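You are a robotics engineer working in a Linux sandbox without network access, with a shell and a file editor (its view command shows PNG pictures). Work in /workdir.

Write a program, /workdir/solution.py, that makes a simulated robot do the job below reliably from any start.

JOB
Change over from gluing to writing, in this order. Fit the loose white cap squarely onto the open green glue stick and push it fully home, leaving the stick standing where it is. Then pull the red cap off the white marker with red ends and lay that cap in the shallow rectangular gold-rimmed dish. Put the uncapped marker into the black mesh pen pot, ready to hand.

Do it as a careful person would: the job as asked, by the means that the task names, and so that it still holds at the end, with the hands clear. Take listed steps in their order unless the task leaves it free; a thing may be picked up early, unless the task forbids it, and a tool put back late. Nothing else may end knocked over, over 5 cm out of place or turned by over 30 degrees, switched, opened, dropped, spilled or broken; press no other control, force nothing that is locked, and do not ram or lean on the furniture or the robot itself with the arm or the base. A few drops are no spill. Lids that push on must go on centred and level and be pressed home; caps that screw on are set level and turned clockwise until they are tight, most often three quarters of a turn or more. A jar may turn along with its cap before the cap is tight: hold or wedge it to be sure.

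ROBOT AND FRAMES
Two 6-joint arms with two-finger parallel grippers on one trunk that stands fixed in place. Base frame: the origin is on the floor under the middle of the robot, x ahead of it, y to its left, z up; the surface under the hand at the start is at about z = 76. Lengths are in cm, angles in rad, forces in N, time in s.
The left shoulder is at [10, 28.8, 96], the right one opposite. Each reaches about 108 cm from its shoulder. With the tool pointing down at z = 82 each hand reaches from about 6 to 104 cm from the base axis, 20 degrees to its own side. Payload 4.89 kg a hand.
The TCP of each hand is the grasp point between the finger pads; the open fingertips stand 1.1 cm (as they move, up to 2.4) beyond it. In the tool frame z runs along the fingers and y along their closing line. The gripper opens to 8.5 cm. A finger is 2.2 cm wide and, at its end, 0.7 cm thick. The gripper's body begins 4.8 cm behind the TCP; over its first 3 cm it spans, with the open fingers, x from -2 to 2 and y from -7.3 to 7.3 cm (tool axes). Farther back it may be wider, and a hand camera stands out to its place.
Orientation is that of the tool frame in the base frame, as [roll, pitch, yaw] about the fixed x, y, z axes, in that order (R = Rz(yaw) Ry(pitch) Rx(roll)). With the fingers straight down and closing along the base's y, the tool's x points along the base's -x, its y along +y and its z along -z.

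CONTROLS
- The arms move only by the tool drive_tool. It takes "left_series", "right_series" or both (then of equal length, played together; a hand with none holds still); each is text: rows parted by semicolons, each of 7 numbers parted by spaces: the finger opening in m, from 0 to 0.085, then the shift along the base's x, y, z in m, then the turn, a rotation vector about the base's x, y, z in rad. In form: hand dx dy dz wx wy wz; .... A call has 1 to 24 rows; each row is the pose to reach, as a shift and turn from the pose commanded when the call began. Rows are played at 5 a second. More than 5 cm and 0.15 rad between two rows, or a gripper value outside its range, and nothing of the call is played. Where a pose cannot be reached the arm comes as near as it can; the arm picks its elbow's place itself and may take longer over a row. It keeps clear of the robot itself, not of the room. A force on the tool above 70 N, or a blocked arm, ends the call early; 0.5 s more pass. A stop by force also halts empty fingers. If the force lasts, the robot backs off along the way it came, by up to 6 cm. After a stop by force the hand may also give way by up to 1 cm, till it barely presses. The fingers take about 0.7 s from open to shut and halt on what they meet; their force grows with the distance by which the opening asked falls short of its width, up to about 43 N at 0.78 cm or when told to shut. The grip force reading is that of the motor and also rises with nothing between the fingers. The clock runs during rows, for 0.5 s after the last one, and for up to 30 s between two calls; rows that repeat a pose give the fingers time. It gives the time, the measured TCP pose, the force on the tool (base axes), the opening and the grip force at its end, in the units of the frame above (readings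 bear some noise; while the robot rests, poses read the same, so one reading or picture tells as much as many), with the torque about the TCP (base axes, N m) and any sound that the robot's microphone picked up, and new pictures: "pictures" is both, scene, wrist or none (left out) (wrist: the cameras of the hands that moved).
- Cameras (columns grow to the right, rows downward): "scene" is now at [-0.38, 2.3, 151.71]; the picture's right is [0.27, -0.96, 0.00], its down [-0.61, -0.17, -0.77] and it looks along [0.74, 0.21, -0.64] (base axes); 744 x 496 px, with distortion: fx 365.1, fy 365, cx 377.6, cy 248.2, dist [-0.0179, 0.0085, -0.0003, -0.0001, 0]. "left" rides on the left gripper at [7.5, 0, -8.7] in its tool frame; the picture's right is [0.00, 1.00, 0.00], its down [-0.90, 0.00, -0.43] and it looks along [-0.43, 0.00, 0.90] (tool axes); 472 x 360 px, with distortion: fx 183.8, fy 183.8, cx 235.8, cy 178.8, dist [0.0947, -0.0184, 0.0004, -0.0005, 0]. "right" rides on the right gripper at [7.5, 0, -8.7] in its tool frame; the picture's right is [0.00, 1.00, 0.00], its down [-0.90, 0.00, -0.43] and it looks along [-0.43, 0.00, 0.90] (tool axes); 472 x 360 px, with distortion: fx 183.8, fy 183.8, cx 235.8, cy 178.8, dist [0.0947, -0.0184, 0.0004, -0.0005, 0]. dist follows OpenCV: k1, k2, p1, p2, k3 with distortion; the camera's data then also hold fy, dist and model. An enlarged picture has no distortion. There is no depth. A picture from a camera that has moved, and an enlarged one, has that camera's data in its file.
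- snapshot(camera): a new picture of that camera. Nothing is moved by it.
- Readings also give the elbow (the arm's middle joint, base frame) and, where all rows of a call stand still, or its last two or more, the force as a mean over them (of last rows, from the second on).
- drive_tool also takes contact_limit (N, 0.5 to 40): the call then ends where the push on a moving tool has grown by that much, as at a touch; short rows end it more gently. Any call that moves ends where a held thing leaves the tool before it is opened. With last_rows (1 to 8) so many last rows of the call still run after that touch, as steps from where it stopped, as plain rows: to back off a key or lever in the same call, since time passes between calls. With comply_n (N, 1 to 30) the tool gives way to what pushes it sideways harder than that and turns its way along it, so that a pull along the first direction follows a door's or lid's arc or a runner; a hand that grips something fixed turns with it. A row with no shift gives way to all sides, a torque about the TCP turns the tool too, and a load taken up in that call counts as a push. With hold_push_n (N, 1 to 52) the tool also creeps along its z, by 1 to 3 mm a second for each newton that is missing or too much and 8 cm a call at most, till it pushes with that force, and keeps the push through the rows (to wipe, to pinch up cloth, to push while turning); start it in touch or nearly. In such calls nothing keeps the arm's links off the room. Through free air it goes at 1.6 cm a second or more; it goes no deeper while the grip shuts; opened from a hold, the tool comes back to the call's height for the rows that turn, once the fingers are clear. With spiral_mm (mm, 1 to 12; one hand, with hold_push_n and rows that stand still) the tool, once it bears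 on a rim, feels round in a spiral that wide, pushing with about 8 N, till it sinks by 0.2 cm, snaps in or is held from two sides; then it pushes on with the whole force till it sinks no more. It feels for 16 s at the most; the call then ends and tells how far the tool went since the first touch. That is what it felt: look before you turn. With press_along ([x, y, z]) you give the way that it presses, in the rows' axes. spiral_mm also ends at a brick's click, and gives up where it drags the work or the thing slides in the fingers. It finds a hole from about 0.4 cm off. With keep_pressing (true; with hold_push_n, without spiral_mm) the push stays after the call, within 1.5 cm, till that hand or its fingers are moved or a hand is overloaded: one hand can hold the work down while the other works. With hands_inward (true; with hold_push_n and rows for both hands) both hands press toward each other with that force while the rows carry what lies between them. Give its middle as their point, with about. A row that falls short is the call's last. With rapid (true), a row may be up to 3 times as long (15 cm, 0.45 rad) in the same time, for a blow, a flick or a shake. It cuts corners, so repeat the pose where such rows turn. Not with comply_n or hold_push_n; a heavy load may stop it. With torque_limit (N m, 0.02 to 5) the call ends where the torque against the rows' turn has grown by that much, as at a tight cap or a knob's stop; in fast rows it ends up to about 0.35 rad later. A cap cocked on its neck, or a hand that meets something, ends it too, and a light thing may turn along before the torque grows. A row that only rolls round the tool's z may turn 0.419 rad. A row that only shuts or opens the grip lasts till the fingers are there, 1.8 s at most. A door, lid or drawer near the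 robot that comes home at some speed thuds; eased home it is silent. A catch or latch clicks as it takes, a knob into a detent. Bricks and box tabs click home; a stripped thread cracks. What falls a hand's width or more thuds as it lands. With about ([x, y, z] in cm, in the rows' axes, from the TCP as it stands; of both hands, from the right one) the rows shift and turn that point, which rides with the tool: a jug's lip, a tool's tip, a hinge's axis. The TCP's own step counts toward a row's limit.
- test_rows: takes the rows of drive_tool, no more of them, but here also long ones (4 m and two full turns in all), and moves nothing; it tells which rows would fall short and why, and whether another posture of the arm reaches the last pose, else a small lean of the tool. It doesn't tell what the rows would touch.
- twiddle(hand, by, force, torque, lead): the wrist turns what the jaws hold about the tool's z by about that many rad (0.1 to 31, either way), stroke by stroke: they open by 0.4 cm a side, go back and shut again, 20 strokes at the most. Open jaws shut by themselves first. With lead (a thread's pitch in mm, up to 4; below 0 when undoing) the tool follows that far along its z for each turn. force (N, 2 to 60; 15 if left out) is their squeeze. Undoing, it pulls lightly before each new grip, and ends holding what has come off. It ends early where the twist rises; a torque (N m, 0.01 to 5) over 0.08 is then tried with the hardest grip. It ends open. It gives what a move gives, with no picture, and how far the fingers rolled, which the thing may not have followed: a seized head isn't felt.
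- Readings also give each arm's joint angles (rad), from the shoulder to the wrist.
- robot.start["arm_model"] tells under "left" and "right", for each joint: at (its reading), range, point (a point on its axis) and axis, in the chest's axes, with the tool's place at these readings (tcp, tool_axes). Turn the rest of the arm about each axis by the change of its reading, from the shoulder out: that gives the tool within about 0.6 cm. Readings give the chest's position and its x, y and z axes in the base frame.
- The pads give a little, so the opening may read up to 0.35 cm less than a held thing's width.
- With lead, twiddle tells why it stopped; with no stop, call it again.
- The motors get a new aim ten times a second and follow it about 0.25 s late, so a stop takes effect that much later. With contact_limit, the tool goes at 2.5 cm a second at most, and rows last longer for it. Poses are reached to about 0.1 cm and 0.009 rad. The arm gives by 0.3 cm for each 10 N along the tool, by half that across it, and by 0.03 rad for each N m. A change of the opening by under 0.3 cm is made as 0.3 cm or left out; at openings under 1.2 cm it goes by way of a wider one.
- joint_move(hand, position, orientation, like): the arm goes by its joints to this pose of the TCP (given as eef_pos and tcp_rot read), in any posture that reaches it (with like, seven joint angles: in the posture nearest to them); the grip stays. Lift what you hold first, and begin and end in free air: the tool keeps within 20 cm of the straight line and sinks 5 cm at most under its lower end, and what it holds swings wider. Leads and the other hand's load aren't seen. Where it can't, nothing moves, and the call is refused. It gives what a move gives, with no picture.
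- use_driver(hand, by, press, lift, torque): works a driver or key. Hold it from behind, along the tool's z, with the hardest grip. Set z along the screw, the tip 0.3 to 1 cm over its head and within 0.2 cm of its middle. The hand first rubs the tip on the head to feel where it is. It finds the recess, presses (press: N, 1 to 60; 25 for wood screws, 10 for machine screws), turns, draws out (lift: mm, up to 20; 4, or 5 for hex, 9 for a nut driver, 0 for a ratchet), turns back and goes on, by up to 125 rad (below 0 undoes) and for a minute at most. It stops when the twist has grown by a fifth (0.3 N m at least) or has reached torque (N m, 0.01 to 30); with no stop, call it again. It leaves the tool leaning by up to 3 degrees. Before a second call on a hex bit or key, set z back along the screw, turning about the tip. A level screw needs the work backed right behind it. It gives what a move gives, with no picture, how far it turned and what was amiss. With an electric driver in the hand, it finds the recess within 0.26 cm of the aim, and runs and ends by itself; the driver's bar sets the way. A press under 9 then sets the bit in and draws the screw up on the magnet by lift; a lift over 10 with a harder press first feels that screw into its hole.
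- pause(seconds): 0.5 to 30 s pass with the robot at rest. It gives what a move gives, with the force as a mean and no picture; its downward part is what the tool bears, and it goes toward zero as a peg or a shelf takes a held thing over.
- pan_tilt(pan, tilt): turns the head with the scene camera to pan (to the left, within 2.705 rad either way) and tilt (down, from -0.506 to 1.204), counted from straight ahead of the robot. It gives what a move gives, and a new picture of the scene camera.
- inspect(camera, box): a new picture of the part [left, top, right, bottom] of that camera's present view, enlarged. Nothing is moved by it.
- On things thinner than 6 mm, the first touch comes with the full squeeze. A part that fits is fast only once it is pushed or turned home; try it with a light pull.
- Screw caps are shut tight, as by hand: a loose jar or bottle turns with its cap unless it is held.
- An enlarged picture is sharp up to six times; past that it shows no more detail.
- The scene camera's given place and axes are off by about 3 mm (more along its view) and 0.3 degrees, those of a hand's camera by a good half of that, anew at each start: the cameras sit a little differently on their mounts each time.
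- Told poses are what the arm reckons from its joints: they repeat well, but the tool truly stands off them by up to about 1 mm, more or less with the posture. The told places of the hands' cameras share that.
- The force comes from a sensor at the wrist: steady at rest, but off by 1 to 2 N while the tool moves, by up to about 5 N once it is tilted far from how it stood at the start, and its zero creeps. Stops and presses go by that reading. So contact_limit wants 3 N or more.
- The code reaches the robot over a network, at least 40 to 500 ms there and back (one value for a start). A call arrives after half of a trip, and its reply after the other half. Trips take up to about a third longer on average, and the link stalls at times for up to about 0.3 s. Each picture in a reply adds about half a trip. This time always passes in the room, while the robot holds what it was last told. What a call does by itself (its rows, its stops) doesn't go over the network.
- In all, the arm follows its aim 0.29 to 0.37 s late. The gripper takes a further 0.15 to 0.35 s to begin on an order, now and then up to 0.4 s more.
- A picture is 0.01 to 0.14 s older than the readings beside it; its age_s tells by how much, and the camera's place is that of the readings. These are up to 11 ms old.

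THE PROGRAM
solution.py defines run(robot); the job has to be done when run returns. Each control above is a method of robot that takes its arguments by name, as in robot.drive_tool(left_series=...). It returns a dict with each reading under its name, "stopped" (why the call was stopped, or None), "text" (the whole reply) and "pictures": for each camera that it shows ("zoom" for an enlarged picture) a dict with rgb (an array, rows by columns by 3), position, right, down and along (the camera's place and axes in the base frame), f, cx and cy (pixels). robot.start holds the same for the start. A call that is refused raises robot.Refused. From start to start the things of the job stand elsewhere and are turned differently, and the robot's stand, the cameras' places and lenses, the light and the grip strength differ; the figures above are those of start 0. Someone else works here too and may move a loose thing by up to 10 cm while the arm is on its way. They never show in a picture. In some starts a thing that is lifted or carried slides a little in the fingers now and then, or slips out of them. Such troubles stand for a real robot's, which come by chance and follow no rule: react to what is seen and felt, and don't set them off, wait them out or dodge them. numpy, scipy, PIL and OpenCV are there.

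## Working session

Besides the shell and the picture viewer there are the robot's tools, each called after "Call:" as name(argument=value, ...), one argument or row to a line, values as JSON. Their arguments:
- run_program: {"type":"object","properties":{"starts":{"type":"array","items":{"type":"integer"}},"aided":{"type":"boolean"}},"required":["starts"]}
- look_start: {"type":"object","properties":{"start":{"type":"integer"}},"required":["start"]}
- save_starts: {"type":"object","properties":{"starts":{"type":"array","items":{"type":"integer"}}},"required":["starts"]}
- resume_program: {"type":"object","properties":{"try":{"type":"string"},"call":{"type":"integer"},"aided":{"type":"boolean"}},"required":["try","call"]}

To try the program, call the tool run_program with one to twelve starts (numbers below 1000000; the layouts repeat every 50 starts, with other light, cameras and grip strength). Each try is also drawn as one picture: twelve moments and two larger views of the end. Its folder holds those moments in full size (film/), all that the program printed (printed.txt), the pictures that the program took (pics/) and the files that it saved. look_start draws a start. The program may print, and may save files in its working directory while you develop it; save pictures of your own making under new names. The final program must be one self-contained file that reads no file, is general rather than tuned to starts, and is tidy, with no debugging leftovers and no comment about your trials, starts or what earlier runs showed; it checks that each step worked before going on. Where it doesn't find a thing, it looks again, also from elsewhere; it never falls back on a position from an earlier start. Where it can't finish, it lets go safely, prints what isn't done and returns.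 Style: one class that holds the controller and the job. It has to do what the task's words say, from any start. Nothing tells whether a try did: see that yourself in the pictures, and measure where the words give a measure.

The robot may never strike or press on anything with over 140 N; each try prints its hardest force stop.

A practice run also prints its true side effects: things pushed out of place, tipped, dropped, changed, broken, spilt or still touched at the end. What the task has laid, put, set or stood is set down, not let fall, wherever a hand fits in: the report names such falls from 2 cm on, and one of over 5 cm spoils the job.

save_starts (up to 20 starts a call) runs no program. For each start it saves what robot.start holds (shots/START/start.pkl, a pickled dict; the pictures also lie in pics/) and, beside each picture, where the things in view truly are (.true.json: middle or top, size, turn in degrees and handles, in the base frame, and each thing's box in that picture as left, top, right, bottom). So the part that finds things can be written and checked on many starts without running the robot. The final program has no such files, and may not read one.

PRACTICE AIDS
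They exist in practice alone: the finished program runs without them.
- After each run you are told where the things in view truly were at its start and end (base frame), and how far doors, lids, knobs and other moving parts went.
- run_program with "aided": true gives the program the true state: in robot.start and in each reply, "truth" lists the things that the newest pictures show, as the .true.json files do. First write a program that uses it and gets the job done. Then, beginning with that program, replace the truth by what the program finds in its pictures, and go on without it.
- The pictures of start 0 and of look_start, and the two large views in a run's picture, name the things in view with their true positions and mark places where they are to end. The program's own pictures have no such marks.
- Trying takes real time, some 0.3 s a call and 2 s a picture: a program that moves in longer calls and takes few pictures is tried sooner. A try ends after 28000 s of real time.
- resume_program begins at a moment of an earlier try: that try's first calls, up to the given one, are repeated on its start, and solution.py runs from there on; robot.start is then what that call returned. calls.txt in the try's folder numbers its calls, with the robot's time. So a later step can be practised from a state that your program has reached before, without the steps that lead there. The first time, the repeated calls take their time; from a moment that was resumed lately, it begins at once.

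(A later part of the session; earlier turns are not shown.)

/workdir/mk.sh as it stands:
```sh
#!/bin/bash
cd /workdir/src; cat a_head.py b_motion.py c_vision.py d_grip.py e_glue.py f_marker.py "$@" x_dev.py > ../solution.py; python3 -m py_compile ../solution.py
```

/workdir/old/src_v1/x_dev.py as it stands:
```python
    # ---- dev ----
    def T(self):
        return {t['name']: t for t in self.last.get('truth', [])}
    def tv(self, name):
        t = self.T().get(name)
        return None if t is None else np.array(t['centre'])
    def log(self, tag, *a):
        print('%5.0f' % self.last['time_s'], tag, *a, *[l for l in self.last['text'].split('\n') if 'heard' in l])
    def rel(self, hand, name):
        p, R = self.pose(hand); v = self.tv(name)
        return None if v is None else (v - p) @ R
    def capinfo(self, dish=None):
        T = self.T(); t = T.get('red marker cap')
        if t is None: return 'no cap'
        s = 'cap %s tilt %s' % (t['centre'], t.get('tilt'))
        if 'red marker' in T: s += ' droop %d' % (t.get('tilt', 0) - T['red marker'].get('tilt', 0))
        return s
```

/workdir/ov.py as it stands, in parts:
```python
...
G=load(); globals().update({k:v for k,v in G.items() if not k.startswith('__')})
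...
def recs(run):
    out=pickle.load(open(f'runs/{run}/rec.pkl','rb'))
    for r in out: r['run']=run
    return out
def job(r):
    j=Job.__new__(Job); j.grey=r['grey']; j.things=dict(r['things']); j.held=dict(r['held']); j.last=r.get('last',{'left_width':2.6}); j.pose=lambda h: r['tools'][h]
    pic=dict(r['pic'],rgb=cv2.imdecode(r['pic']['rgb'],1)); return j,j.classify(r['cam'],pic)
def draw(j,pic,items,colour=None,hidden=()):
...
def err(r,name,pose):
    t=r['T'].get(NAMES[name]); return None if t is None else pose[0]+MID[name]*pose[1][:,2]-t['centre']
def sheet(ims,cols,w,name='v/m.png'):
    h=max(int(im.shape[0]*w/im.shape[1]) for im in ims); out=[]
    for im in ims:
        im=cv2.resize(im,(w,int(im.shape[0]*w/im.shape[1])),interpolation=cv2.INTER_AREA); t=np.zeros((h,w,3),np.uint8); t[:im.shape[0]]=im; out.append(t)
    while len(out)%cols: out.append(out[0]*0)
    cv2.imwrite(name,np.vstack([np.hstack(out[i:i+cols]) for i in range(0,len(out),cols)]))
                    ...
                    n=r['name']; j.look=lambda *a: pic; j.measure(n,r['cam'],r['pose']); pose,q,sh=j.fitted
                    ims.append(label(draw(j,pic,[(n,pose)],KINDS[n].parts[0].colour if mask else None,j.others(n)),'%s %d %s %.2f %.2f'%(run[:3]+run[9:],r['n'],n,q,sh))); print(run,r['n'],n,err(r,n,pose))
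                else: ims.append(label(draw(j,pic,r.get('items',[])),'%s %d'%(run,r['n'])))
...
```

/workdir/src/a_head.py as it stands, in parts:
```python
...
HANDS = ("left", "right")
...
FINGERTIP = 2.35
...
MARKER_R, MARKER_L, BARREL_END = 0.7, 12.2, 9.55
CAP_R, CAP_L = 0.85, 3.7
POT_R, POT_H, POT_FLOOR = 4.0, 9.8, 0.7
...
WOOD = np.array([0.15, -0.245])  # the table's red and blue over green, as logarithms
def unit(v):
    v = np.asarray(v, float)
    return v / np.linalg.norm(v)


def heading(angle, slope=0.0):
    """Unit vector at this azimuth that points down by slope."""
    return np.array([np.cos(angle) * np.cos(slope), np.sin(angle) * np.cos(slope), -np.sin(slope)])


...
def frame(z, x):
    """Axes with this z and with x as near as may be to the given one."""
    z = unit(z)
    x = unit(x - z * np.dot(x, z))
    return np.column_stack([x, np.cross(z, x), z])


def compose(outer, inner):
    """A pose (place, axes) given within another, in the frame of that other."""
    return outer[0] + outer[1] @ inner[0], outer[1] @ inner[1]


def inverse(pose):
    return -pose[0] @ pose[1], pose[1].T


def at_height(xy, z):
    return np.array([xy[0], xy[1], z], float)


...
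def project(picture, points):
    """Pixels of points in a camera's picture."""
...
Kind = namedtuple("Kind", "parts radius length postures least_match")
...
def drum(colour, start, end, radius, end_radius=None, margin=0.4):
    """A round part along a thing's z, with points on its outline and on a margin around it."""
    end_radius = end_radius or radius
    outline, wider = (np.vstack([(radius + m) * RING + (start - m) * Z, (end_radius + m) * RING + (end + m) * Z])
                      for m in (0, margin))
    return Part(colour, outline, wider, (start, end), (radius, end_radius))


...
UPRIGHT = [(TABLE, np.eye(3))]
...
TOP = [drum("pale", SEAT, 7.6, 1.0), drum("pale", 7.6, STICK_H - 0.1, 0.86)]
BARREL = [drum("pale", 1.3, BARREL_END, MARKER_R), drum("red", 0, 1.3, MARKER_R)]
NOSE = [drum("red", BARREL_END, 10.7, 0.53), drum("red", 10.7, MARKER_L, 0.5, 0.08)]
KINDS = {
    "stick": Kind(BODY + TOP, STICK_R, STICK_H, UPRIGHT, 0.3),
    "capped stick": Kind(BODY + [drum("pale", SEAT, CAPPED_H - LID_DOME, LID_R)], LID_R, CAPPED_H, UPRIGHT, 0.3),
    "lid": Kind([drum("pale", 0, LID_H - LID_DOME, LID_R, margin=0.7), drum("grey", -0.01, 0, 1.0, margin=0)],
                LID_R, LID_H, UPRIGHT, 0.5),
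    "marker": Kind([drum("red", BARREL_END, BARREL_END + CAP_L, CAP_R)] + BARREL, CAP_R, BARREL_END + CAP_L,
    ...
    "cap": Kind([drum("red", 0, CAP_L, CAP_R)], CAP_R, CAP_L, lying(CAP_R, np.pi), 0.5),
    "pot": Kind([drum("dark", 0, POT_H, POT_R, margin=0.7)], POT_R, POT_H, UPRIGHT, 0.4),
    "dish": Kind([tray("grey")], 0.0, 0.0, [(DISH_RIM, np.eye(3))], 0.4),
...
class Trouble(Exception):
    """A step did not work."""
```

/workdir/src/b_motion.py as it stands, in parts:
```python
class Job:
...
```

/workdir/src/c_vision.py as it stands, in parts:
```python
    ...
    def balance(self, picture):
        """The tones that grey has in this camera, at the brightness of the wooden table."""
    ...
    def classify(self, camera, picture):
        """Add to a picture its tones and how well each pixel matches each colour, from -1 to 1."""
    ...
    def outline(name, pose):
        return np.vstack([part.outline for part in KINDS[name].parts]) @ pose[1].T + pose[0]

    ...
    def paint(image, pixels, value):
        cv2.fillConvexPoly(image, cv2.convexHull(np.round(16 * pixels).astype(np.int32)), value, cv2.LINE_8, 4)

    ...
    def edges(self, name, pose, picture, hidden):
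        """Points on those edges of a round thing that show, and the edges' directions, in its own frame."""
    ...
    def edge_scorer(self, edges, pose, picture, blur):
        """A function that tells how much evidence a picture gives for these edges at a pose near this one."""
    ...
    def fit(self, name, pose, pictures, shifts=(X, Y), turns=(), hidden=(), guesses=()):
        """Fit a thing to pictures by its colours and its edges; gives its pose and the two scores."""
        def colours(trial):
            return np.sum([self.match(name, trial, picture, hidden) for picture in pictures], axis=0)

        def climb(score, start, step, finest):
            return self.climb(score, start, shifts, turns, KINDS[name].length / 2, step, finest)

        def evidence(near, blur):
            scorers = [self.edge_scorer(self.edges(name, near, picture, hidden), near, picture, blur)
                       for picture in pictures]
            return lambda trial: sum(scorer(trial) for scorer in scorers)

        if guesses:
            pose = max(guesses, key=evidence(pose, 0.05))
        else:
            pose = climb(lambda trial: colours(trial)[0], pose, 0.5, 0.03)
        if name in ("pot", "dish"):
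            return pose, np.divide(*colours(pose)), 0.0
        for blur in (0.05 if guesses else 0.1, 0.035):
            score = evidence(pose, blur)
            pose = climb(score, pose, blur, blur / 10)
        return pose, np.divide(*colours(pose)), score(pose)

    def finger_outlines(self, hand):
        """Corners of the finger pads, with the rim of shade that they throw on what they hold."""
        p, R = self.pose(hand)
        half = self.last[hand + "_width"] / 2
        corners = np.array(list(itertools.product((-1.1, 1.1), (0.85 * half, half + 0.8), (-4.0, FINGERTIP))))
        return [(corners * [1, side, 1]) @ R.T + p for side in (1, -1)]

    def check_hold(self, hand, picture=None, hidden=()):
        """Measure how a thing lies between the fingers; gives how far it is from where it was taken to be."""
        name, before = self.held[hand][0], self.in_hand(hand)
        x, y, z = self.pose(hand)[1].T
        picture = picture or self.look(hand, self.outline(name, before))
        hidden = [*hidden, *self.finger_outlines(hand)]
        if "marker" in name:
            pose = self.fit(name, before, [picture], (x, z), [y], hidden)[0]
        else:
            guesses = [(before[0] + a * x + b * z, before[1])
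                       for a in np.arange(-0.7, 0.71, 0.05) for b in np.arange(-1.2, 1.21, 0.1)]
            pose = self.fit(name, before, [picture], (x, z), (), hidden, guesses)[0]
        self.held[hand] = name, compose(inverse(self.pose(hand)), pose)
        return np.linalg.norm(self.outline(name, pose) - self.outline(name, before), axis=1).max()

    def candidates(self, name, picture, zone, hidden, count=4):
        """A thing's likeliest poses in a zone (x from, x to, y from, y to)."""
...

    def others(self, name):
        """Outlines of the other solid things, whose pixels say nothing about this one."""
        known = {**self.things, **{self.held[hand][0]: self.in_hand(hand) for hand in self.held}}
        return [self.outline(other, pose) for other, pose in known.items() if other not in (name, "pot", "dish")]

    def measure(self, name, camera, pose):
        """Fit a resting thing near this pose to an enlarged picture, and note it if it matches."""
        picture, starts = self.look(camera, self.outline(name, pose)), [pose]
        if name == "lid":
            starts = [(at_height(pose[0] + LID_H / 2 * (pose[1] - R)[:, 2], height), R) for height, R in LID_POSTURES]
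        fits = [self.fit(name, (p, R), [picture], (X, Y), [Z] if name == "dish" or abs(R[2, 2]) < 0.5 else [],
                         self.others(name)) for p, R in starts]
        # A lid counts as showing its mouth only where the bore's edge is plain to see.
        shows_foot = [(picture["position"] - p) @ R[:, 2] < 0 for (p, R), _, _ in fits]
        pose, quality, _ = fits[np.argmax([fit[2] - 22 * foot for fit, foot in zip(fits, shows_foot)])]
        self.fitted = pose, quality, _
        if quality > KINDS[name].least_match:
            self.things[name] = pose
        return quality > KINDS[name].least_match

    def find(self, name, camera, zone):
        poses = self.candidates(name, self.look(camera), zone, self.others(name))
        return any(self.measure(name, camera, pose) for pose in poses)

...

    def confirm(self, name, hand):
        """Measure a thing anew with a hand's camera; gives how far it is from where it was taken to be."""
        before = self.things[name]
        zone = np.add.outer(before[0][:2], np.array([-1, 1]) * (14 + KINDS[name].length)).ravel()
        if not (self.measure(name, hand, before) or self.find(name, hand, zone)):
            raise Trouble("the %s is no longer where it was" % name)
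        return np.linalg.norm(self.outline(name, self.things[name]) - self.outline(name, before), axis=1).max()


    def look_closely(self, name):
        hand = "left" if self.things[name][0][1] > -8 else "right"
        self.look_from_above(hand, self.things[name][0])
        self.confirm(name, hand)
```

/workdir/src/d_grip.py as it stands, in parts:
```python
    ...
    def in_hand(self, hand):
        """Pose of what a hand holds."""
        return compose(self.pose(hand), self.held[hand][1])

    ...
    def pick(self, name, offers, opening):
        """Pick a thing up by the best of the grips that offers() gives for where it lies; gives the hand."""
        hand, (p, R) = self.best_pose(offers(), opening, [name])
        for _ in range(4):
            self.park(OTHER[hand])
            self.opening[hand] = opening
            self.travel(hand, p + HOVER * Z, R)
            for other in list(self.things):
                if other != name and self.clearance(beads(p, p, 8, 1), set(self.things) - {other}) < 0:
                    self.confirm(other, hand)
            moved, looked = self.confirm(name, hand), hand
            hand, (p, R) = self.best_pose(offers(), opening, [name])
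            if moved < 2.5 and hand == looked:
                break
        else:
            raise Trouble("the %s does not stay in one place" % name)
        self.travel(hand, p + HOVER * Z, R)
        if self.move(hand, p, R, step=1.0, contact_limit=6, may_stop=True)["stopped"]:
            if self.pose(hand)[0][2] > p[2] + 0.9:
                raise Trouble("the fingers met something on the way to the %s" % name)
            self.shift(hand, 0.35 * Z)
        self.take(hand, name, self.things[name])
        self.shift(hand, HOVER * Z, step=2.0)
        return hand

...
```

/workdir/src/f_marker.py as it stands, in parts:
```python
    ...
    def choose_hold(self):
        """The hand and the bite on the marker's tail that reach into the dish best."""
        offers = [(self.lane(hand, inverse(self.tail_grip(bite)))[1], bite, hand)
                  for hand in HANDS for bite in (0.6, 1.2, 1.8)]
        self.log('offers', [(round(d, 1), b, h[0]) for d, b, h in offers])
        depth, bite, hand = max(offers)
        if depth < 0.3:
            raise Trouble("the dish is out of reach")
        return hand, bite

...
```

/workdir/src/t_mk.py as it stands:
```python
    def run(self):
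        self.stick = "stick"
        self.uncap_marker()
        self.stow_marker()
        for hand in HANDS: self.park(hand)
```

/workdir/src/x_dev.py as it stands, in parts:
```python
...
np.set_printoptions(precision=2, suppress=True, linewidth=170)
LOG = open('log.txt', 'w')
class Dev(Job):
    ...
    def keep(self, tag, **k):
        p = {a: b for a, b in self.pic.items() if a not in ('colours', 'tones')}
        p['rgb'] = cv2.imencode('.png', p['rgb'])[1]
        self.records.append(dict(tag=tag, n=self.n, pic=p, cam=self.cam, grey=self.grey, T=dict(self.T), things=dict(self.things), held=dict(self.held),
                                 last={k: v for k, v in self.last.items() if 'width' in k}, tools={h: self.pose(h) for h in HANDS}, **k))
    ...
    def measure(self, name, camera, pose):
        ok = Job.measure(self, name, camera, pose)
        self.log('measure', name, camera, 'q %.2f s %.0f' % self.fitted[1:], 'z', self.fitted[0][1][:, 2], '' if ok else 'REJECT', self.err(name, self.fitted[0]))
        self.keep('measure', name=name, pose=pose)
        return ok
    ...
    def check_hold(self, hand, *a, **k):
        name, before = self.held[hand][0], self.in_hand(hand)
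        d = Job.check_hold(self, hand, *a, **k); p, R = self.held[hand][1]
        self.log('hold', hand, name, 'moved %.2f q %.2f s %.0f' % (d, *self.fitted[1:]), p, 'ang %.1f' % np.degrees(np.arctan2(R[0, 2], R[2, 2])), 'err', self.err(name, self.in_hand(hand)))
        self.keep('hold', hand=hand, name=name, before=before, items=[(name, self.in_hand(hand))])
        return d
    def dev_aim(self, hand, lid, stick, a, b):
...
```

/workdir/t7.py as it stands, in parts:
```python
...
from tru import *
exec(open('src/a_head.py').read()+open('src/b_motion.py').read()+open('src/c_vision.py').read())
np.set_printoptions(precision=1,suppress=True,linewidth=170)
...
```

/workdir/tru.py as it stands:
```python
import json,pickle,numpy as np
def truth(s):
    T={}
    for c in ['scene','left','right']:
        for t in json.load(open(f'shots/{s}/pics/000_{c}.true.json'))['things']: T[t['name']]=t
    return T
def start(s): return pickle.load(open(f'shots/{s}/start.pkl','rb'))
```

View /workdir/v/m.png

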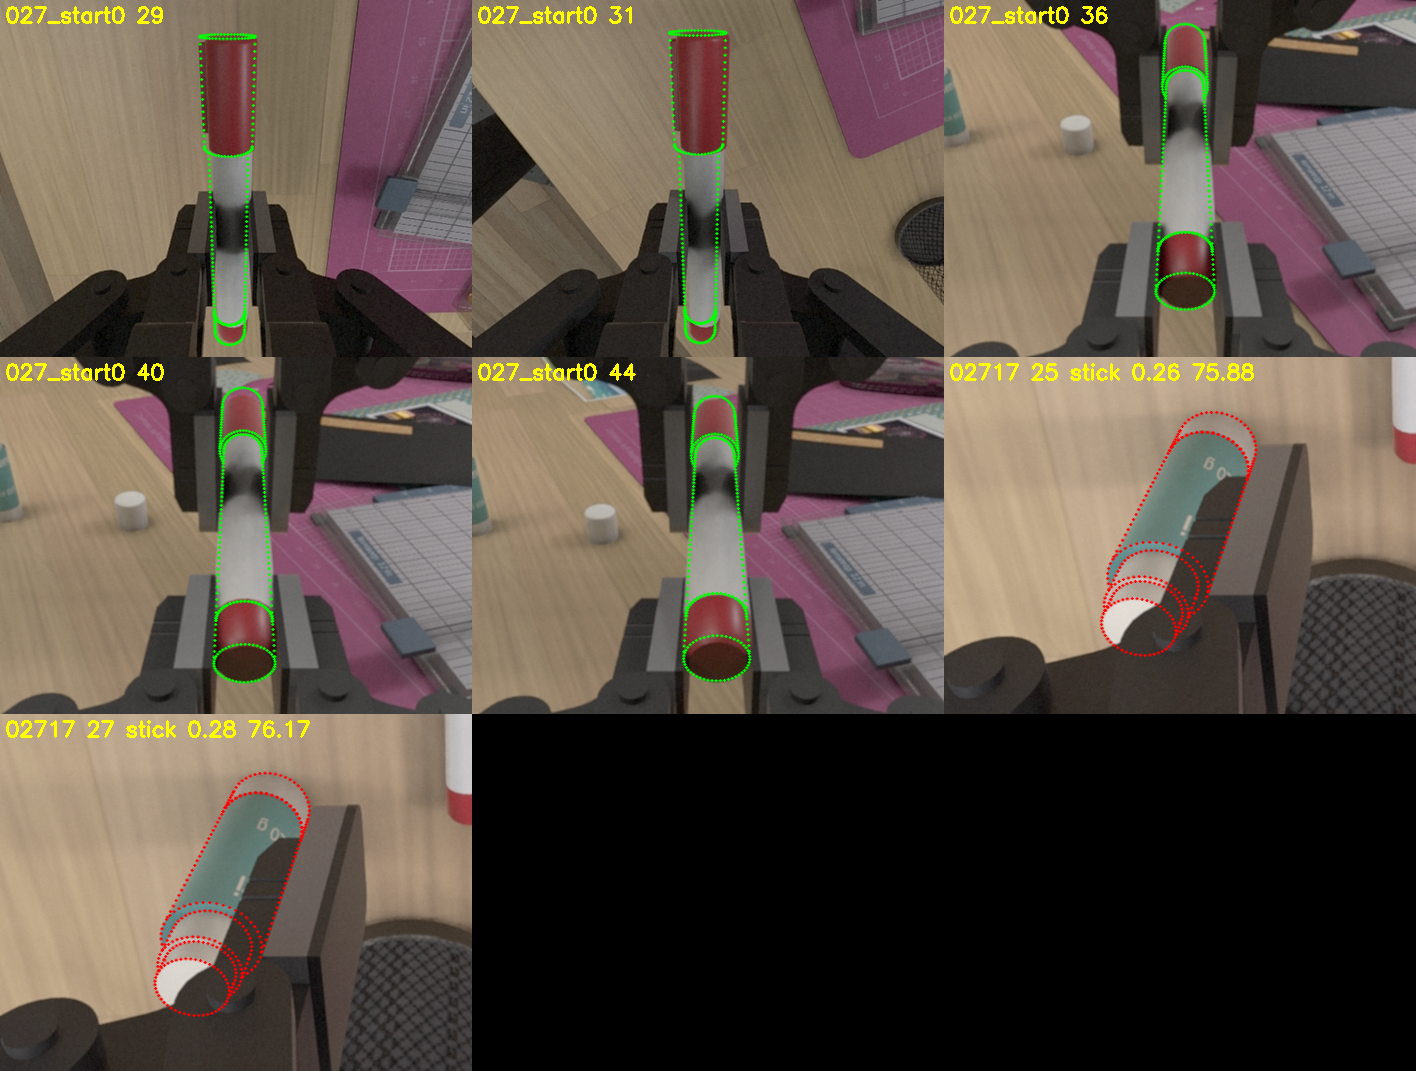

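```bash
cd /workdir && cat > t17.py <<'EOF'
from ov import *
ims=[]
def truepose(r):
    t=r['T']['red marker']; c=r['T'].get('red marker cap')
    way=heading(np.radians(t['yaw']+90),np.radians(t['tilt']-90))
    if c is not None and 4<np.linalg.norm(np.array(c['centre'])-t['centre'])<5.6: way=unit(way+0*unit(np.array(c['centre'])-t['centre']))
    return np.array(t['centre'])-6.1*way, frame(way,Z)
for r in recs('027_start0'):
    if r['n'] in (24,29,36,44):
        j,pic=job(r); p,R=truepose(r)
        # rectified view: for each s, the line through the axis across the view
        S=np.arange(-1.2,14.5,0.0125); U=np.arange(-1.3,1.3,0.0125)
        P=p+S[None,:,None]*R[:,2]+U[:,None,None]*R[:,1]
        px=project(pic,P.reshape(-1,3)).reshape(len(U),len(S),2).astype(np.float32)
        im=cv2.remap(np.ascontiguousarray(pic['rgb'][...,::-1]),px,None,cv2.INTER_CUBIC); im=(255*(im/255.)**0.6).astype(np.uint8)
        for u in (-0.7,0.7): im[int((u+1.3)/0.0125),::4]=(0,255,0)
        for u in (-0.85,0.85): im[int((u+1.3)/0.0125),::8]=(255,255,0)
        for s in range(0,14): im[::6,int((s+1.2)/0.0125)]=(0,255,255)
        ims.append(im); print(r['n'],(pic['position']-p)@R)
cv2.imwrite('v/m.png',np.vstack(ims))
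EOF
python3 t17.py; cp v/m.png v/m1.png; python3 ov.py 2m 700 027_start17:7,16
```

```text
24 [22.11  0.56 14.08]
29 [10.28  0.44 14.28]
36 [ 9.12 -0.69 -7.53]
44 [ 7.6  -0.67 -6.98]
027_start17 7 pot [ -4.3  -57.86   0.  ]
027_start17 16 pot [ -5.   -58.53   0.  ]
```

View /workdir/v/m1.png

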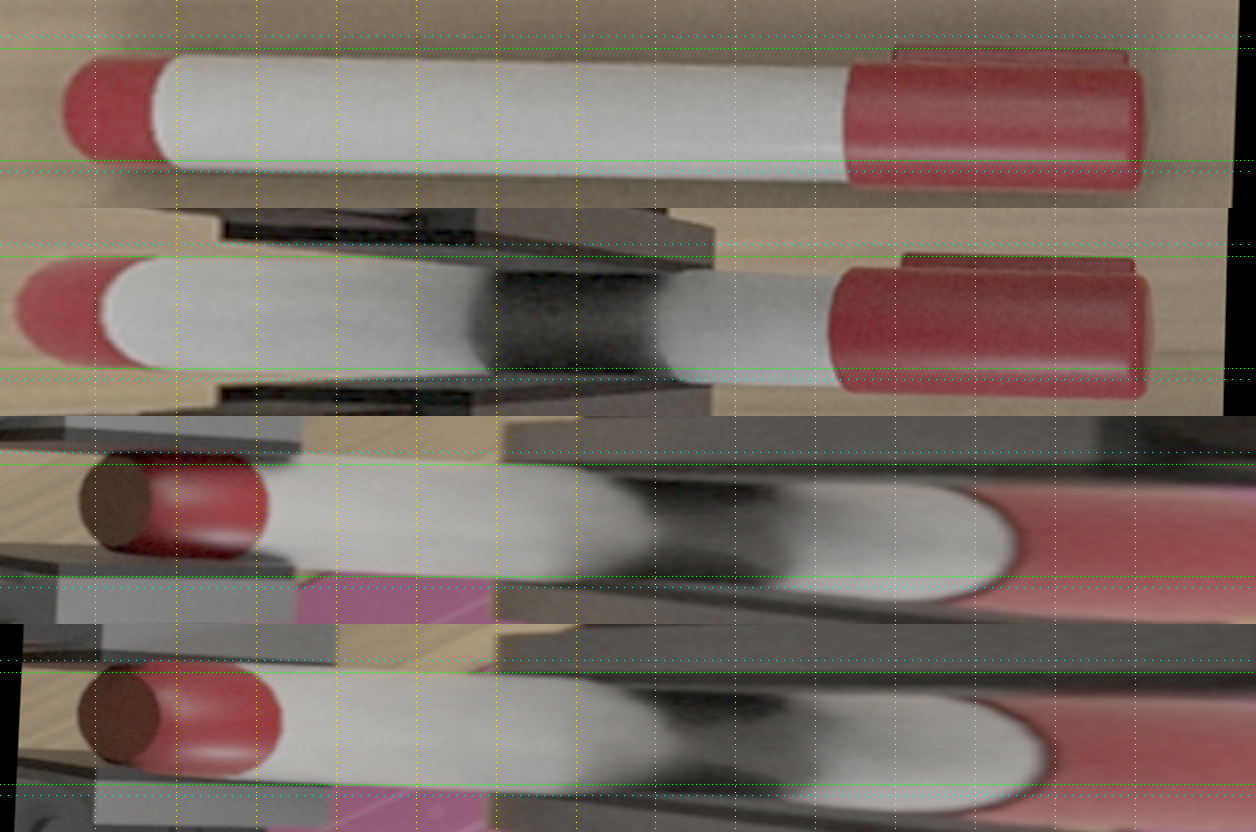

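View /workdir/v/m.png

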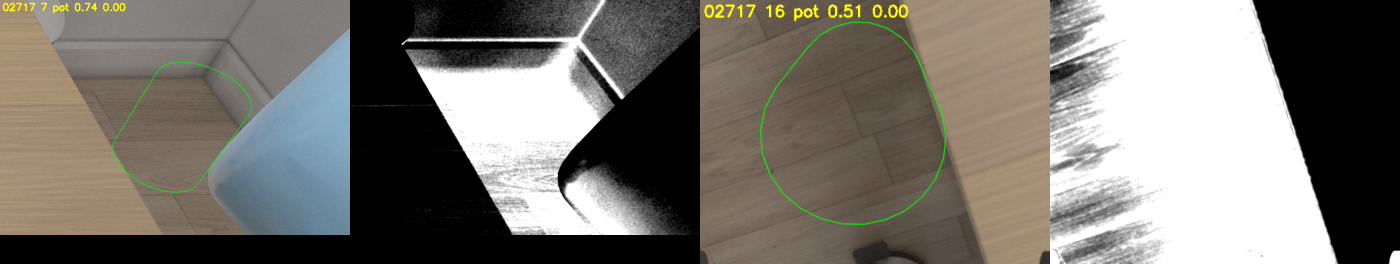

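```bash
cd /workdir && cat > t18.py <<'EOF'
from ov import *
from tru import *
import glob
j=Job.__new__(Job); ims=[]
def region(pic,pts):
    m=np.zeros(pic['rgb'].shape[:2],np.uint8); j.paint(m,project(pic,pts),1); return m>0
def light(pic):
    t=pic['tones']; wood=np.hypot(t[...,0]-WOOD[0],t[...,1]-WOOD[1])<0.07
    return t[...,2]-(np.percentile(t[...,2][wood],60) if wood.mean()>0.15 else 0)
for s in range(0,40,3):
    st=start(s); T=truth(s); pic=st['pictures']['scene']; j.grey={'scene':j.balance(pic)}; pic=j.classify('scene',pic)
    pose=(at_height(T['pen pot']['centre'],76),np.eye(3)); m=region(pic,j.outline('pot',pose)); L=light(pic)
    print(s,m.sum(),np.percentile(L[m],[10,25,50,75,90]) if m.any() else '')
for d in sorted(glob.glob('runs/02[3-7]*/rec.pkl')):
    for r in recs(d.split('/')[1]):
        if r['tag']=='measure' and r['name']=='pot' and 'grey' in r:
            j2,pic=job(r); j2.look=lambda *a: pic; j2.measure('pot',r['cam'],r['pose']); pose=j2.fitted[0]
            m=region(pic,j.outline('pot',pose)); L=light(pic)
            e=[j2.edge_scorer(j2.edges('pot',pose,pic,[]),pose,pic,b)(pose) for b in (0.15,0.3)]
            print(r['run'],r['n'],r['cam'],np.percentile(L[m],[10,25,50,75,90]),np.round(e),err(r,'pot',pose)); ims.append(draw(j2,pic,[('pot',pose)]))
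sheet(ims[-8:],4,350)
print(r['T'].get('red marker cap'))
EOF
python3 t18.py
```

```text
0 1549 [-1.16 -1.03 -0.63 -0.31 -0.13]
3 1844 [-1.18 -1.09 -0.67 -0.26 -0.19]
6 1393 [-1.02 -0.95 -0.48 -0.09 -0.02]
9 1227 [-1.31 -1.21 -0.65 -0.31 -0.24]
12 1007 [-1.1  -0.94 -0.43 -0.13 -0.06]
15 904 [-1.34 -1.24 -0.62 -0.27 -0.15]
18 1086 [-0.89 -0.79 -0.47 -0.03  0.04]
21 943 [-1.24 -1.14 -0.54 -0.25 -0.16]
24 1385 [-1.34 -1.25 -0.66 -0.34 -0.24]
27 820 [-1.23 -1.11 -0.57 -0.28 -0.17]
30 739 [-1.04 -0.9  -0.5  -0.18 -0.09]
33 1207 [-1.24 -1.11 -0.67 -0.32 -0.24]
36 1245 [-1.08 -1.   -0.44 -0.06  0.07]
39 1055 [-1.08 -0.93 -0.58 -0.18 -0.12]
023_start0 9 scene [-1.52 -1.29 -0.99 -0.53 -0.24] [79. 82.] [ 0.01 -0.42  0.  ]
023_start9 9 scene [-1.56 -1.33 -1.05 -0.53 -0.25] [79. 82.] [ 0.29 -0.44  0.  ]
024_start1 9 scene [-1.63 -1.35 -1.06 -0.51 -0.2 ] [75. 80.] [-0.61  1.16  0.  ]
024_start2 9 scene [-1.63 -1.37 -1.06 -0.5  -0.21] [81. 83.] [ 0.11 -0.    0.  ]
024_start9 9 scene [-1.57 -1.33 -1.05 -0.52 -0.25] [81. 83.] [ 0.32 -0.47  0.  ]
025_start3 9 scene [-1.63 -1.6  -1.56 -1.53 -1.5 ] [-10.  -6.] [35.   42.61  0.  ]
025_start9 9 scene [-1.56 -1.33 -1.05 -0.52 -0.25] [79. 82.] [ 0.24 -0.43  0.  ]
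026_start5 9 scene [-1.44 -1.26 -0.98 -0.4  -0.19] [72. 76.] [-0.03  0.13  0.  ]
027_start0 7 scene [-1.51 -1.29 -1.   -0.54 -0.25] [80. 83.] [ 0.07 -0.42  0.  ]
027_start0 16 right [-1.16 -0.91 -0.76 -0.38 -0.19] [79. 83.] [-0.01 -0.23  0.  ]
027_start17 7 scene [-0.54 -0.47 -0.4  -0.31 -0.27] [-3.  6.] [ -4.3  -57.86   0.  ]
027_start17 16 right [-0.73 -0.67 -0.59 -0.49 -0.39] [10. 20.] [ -5.   -58.53   0.  ]
{'name': 'red marker cap', 'centre': [70.2, 14.4, 76.8], 'size': [1.7, 1.9, 3.7], 'yaw': 0.0, 'tilt': 89, 'foot_top_z': [75.6, 77.9]}
```

View /workdir/v/m.png

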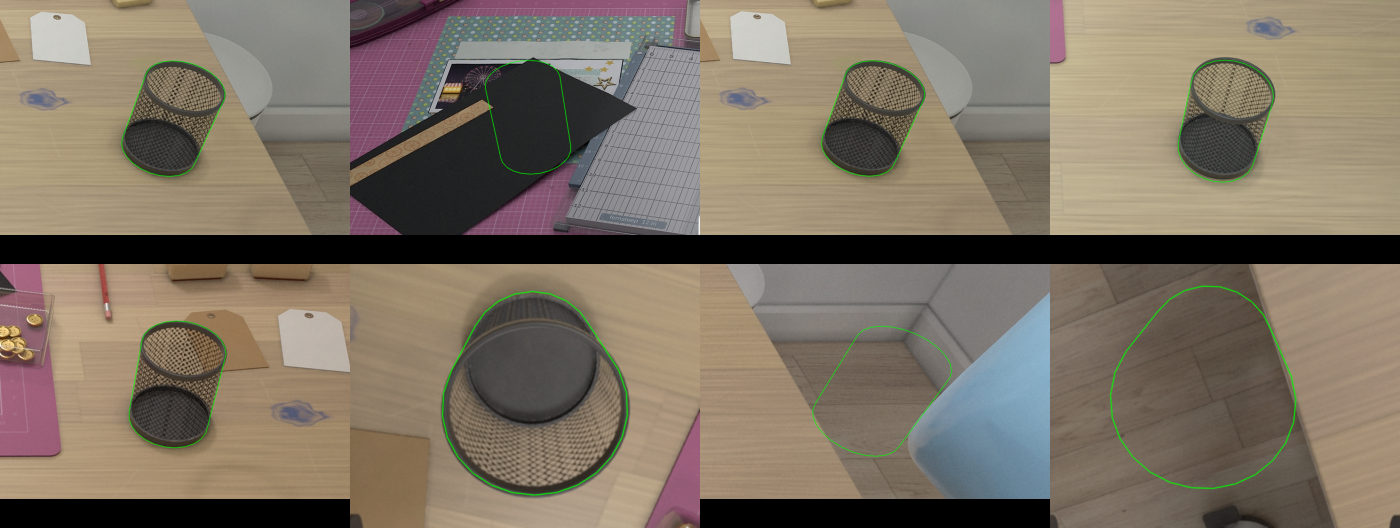

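```bash
cd /workdir && grep -h "measure" runs/02[4-7]*/log.txt | awk '{n=$4; if ($5=="stick"||$5=="marker") n=$4"_"$5; for(i=1;i<=NF;i++){if($i=="q")q=$(i+1); if($i=="s")s=$(i+1)}; r=($0~/REJECT/)?"R":""; a[n]=a[n]" "q"/"s r} END{for(n in a) print n, a[n]}' | cut -c1-600; cat > t19.py <<'EOF'
from ov import *
from tru import *
import time
j=Job.__new__(Job)
def trial(tag):
    ranks=[]; t=time.time()
    for s in range(40):
        st=start(s); T=truth(s); pic=st['pictures']['scene']; j.grey={'scene':j.balance(pic)}; pic=j.classify('scene',pic)
        c=j.candidates('pot',pic,(34,108,-66,66),[],12)
        d=[np.hypot(*(p[:2]-T['pen pot']['centre'][:2]))<2.5 for p,R in c]
        ranks.append(d.index(True) if any(d) else -1)
    print(tag,ranks,'%.1f'%((time.time()-t)/40))
trial('now')
K=G['KINDS']
K['pot']=Kind([drum("dark",0,0.9,POT_R,margin=1.2)],POT_R,POT_H,UPRIGHT,0.4); trial('base only')
K['pot']=Kind([drum("dark",0,POT_H,POT_R,margin=1.5)],POT_R,POT_H,UPRIGHT,0.4); trial('margin 1.5')
K['pot']=Kind([drum("dark",0,POT_H,POT_R,margin=2.5)],POT_R,POT_H,UPRIGHT,0.4); trial('margin 2.5')
EOF
python3 t19.py
```

```text
capped_stick  0.94/0.55
dish  0.77/0 0.87/0 0.76/0 0.78/0
lid  0.97/0.57 0.98/0.65 0.95/0.55 0.97/0.65 0.97/0.54 0.95/0.68 0.49/0.58 0.84/0.67
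marker  0.80/0.60 0.80/0.57 0.82/0.56 0.79/116 0.82/112 0.83/73
pot  0.65/1.00 0.73/1.00 0.69/1.00 0.61/0 0.70/0 0.74/0 0.51/0
stick  0.91/0.56 0.80/0.59 0.78/0.59 0.92/0.53 0.88/108 0.83/112 0.85/84 0.86/114 0.26/76R 0.28/76R
now [1, 0, 0, 0, 0, 0, -1, -1, -1, 0, -1, -1, -1, -1, -1, -1, 0, -1, -1, 7, -1, 0, -1, 0, 0, -1, 0, 0, 0, 0, -1, 2, -1, 0, 0, 3, -1, -1, 0, 7] 0.2
base only [2, 0, 1, 0, 1, 0, 0, 0, 0, 2, 0, 1, 0, 0, 0, 1, 0, 0, 0, 1, 1, 1, 0, 0, 0, 0, 0, 0, 0, 0, 0, 0, 0, 0, 0, 0, 0, 0, 1, 0] 0.2
margin 1.5 [0, 0, 0, 0, 0, 0, 8, 2, 3, 0, 0, 0, 4, 0, 5, 0, 0, -1, 11, 0, 0, 0, 8, 0, 0, 0, 0, 0, 0, 0, 0, 0, 0, 0, 0, 0, 1, -1, 0, 0] 0.2
margin 2.5 [0, 0, 0, 0, 0, 0, 1, 0, 0, 0, 0, 0, 0, 0, 0, 0, 0, 2, 1, 0, 0, 0, 1, 0, 0, 0, 0, 0, 0, 0, 0, 0, 0, 0, 0, 0, 0, 1, 0, 0] 0.2
```

```bash
cd /workdir && python3 ov.py 2m 700 027_start0:9,20 027_start17:9,20
```

```text
027_start0 9 dish [ 0.05 -0.5   0.  ]
027_start0 20 dish [ 0.26 -0.02  0.  ]
027_start17 9 dish [ 0.05 -0.04  0.  ]
027_start17 20 dish [-0.08  0.07  0.  ]
```

View /workdir/v/m.png

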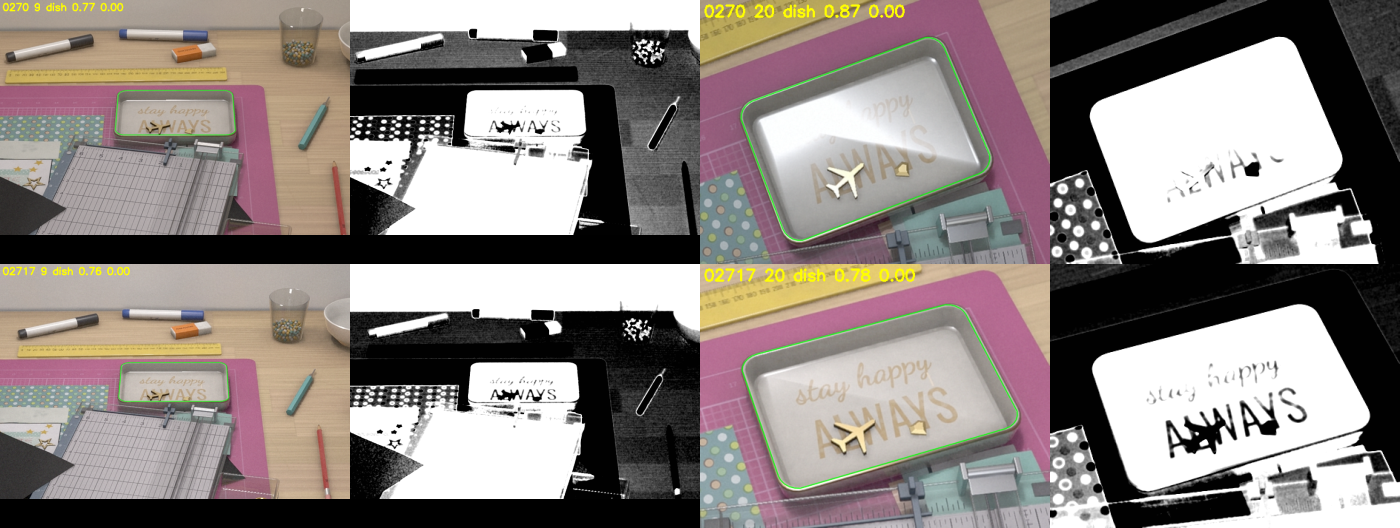

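```bash
cd /workdir && python3 - <<'EOF'
p='src/a_head.py'; s=open(p).read()
s=s.replace('''BARREL = [drum("pale", 1.3, BARREL_END, MARKER_R), drum("red", 0, 1.3, MARKER_R)]''','''BARREL = [drum("pale", 1.15, BARREL_END, MARKER_R), drum("red", 0, 1.15, 0.62, MARKER_R)]''')
s=s.replace('CAP_R, CAP_L = 0.85, 3.7','CAP_R, CAP_L = 0.82, 3.65')
s=s.replace('POT_R, margin=0.7)]','POT_R, margin=2.5)]')
open(p,'w').write(s)
p='src/c_vision.py'; s=open(p).read()
s=s.replace('''        if name in ("pot", "dish"):
            return pose, np.divide(*colours(pose)), 0.0
        for blur in (0.05 if guesses else 0.1, 0.035):
''','''        if name == "dish":
            return pose, np.divide(*colours(pose)), np.inf
        for blur in (0.4, 0.2) if name == "pot" else (0.05 if guesses else 0.1, 0.035):
''')
old=s[s.index("    def finger_outlines"):s.index("    def check_hold")]
s=s.replace(old,'''    def finger_outlines(self, hand):
        """Corners of the finger pads, with the rim of shade that they throw on what they hold, and of their links."""
        p, R = self.pose(hand)
        half = self.last[hand + "_width"] / 2
        pad = list(itertools.product((-1.1, 1.1), (0.85 * half, half + 0.8), (-4.0, FINGERTIP)))
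        link = [(x, y, z) for x in (-1.5, 1.5) for y, z in ((half + 0.3, -1), (half + 2.6, -1.5), (7, -7), (0.6, -6))]
        return [(np.array(corners) * [1, side, 1]) @ R.T + p for corners in (pad, link) for side in (1, -1)]

''')
s=s.replace('''    def others(self, name):
        """Outlines of the other solid things, whose pixels say nothing about this one."""
        known = {**self.things, **{self.held[hand][0]: self.in_hand(hand) for hand in self.held}}
        return [self.outline(other, pose) for other, pose in known.items() if other not in (name, "pot", "dish")]
''','''    def others(self, name, camera):
        """Outlines of the other solid things in a camera's view, whose pixels say nothing about this one."""
        known = {**self.things, **{self.held[hand][0]: self.in_hand(hand) for hand in self.held}}
        solid = [self.outline(other, pose) for other, pose in known.items() if other not in (name, "pot", "dish")]
        return solid + (self.finger_outlines(camera) if camera in HANDS else [])
''')
s=s.replace("self.others(name)","self.others(name, camera)")
s=s.replace('''        pose, quality, _ = fits[''','''        pose, quality, evidence = fits[''').replace('''        self.fitted = pose, quality, _
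        if quality > KINDS[name].least_match:
            self.things[name] = pose
        return quality > KINDS[name].least_match
''','''        self.fitted = pose, quality, evidence
        if quality < KINDS[name].least_match or evidence < (40 if name == "pot" else 10):
            return False
        self.things[name] = pose
        return True
''')
old=s[s.index("    def confirm"):s.index("    def look_closely")]
s=s.replace(old,'''    def spot(self, name, hand):
        """Measure a thing anew with a hand's camera, where it was or near there; tells whether it was seen."""
        zone = np.add.outer(self.things[name][0][:2], np.array([-1, 1]) * (14 + KINDS[name].length)).ravel()
        return self.measure(name, hand, self.things[name]) or self.find(name, hand, zone)

    def confirm(self, name, hand):
        """Make sure of a thing's place; gives how far it is from where it was taken to be."""
        before = self.outline(name, self.things[name])
        if not self.spot(name, hand):
            raise Trouble("the %s is no longer where it was" % name)
        return np.linalg.norm(self.outline(name, self.things[name]) - before, axis=1).max()

''')
open(p,'w').write(s)
p='src/d_grip.py'; s=open(p).read()
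s=s.replace("                    self.confirm(other, hand)","                    self.spot(other, hand)")
open(p,'w').write(s)
p='ov.py'; s=open(p).read().replace("j.others(n)","j.others(n,r['cam'])"); open(p,'w').write(s)
EOF
cat > t20.py <<'EOF'
from ov import *
from tru import *
ims=[]
def show(j,pic,hand):
    im=(255*(pic['rgb'][...,::-1]/255.)**0.5).astype(np.uint8).copy()
    for o in j.finger_outlines(hand):
        cv2.polylines(im,[cv2.convexHull(np.round(16*project(pic,o)).astype(np.int32))],True,(0,255,0),1,cv2.LINE_AA,4)
    ims.append(im)
for run,n in (('027_start0',29),('027_start17',25)):
    for r in recs(run):
        if r['n']==n: j,pic=job(r); show(j,pic,r['cam'])
j=Job.__new__(Job); j.last=start(0); show(j,j.last['pictures']['left'],'left')
sheet(ims,3,472)
import glob
for d in sorted(glob.glob('runs/02[3-7]*/rec.pkl')):
    for r in recs(d.split('/')[1]):
        if r['tag']=='measure' and r['name'] in('pot','lid','marker') and 'grey' in r:
            j2,pic=job(r); j2.look=lambda *a: pic
            j2.last={'left_width':5,'right_width':5,**j2.last}
            if 'tools' not in r and r['cam']!='scene': continue
            ok=j2.measure(r['name'],r['cam'],r['pose']); pose,q,e=j2.fitted
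            print(r['run'],r['n'],r['name'],r['cam'],ok,'%.2f %.0f'%(q,e),err(r,r['name'],pose))
EOF
python3 t20.py
```

```text
023_start0 7 marker scene True 0.82 135 [-0.01 -0.48 -0.05]
023_start0 9 pot scene True 0.55 83 [ 0.21 -0.45  0.  ]
023_start0 11 lid scene False -0.04 6 None
023_start0 12 lid scene False 0.09 1 None
023_start0 13 lid scene False -0.20 12 None
023_start0 14 lid scene False -0.01 9 None
023_start0 17 lid left True 0.96 35 [ 0.46 -0.3   0.05]
023_start0 20 lid left True 0.94 41 [ 0.19 -0.41  0.05]
023_start9 7 marker scene True 0.82 129 [ 0.16 -0.53 -0.05]
023_start9 9 pot scene True 0.71 83 [ 0.41 -0.5   0.  ]
023_start9 11 lid scene False -0.17 19 None
023_start9 12 lid scene False -0.03 11 None
023_start9 13 lid scene False -0.03 2 None
024_start1 7 marker scene True 0.83 140 [-0.3   0.98 -0.05]
024_start1 9 pot scene True 0.59 83 [-0.31  1.01  0.  ]
024_start1 11 lid scene True 0.97 32 None
024_start1 13 lid left True 0.95 39 [-0.08  0.02  0.05]
024_start2 7 marker scene True 0.82 143 [ 0.15  0.11 -0.05]
024_start2 9 pot scene True 0.65 83 [ 0.06 -0.01  0.  ]
024_start2 11 lid scene True 0.94 27 None
024_start2 14 lid left True 0.98 39 [0.04 0.01 0.05]
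024_start9 7 marker scene True 0.82 129 [ 0.16 -0.52 -0.05]
024_start9 9 pot scene True 0.71 83 [ 0.41 -0.51  0.  ]
024_start9 11 lid scene True 0.95 34 None
024_start9 14 lid left True 0.98 42 [ 0.11 -0.04  0.05]
025_start3 7 marker scene True 0.84 139 [-0.65  0.18 -0.05]
025_start3 9 pot scene False -0.17 -4 [34.46 41.62  0.  ]
025_start3 11 lid scene True 0.97 35 None
025_start3 13 lid left True 0.98 42 [ 0.03 -0.11  0.05]
025_start9 7 marker scene True 0.82 130 [ 0.17 -0.54 -0.05]
025_start9 9 pot scene True 0.71 83 [ 0.4  -0.53  0.  ]
025_start9 11 lid scene True 0.95 34 None
025_start9 14 lid left True 0.97 41 [-0.06  0.11  0.05]
026_start5 7 marker scene True 0.87 139 [ 0.64  0.21 -0.05]
026_start5 9 pot scene True 0.66 82 [ 0.45 -0.06  0.  ]
026_start5 11 lid scene True 0.97 32 None
026_start5 13 lid left True 0.97 43 [-0.01 -0.07  0.05]
026_start5 33 lid right True 0.79 86 [-0.03 -0.11  0.  ]
026_start5 59 lid left True 0.90 91 [-0.02 -0.12  0.05]
027_start0 7 pot scene True 0.57 83 [ 0.14 -0.48  0.  ]
027_start0 11 marker scene True 0.81 134 [-0.   -0.48 -0.05]
027_start0 16 pot right True 0.68 82 [ 0.05 -0.22  0.  ]
027_start0 24 marker left True 0.86 130 [ 0.2  -0.06 -0.05]
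027_start17 7 pot scene False 0.15 4 [ -4.38 -57.93   0.  ]
027_start17 11 marker scene True 0.84 78 [ 0.16 -0.21 -0.05]
027_start17 16 pot right False 0.09 14 [  0.94 -58.55   0.  ]
```

View /workdir/v/m.png

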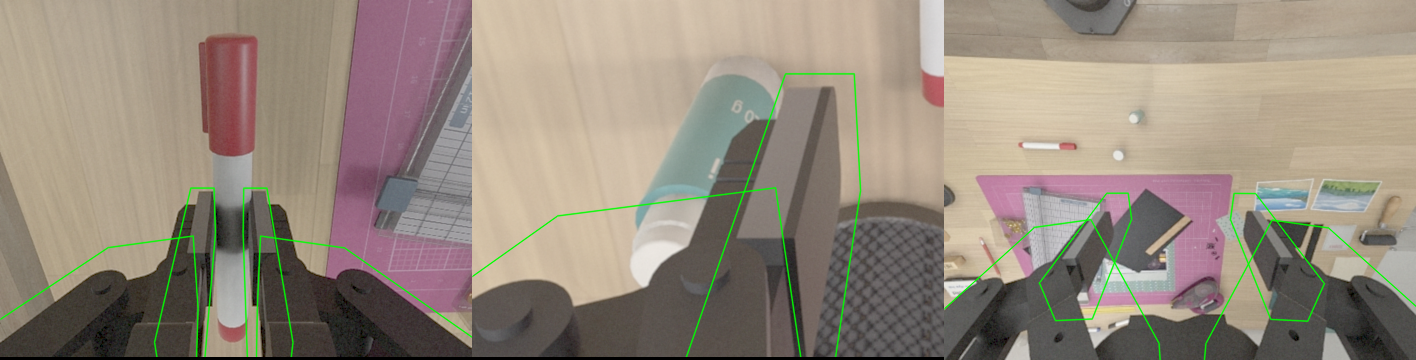

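```bash
cd /workdir && python3 - <<'EOF'
p='src/x_dev.py'; s=open(p).read()
s=s.replace("""        self.keep('hold', hand=hand, name=name, before=before, items=[(name, self.in_hand(hand))])
""","""        self.keep('hold', hand=hand, name=name, before=before, items=[(name, self.in_hand(hand))], hidden=k.get('hidden', a[1] if len(a) > 1 else ()))
        if PASSIVE and 'marker' in name: self.held[hand] = name, compose(inverse(self.pose(hand)), before); return 0.0
""").replace("LOG = open","PASSIVE = True\nLOG = open")
open(p,'w').write(s)
p='src/f_marker.py'; s=open(p).read()
s=s.replace("[(round(d, 1), b, h[0]) for d, b, h in offers]","*['%s%.1f:%.1f' % (h[0], b, d) for d, b, h in offers]")
open(p,'w').write(s)
EOF
./mk.sh t_mk.py
```

```text
(no output)
```

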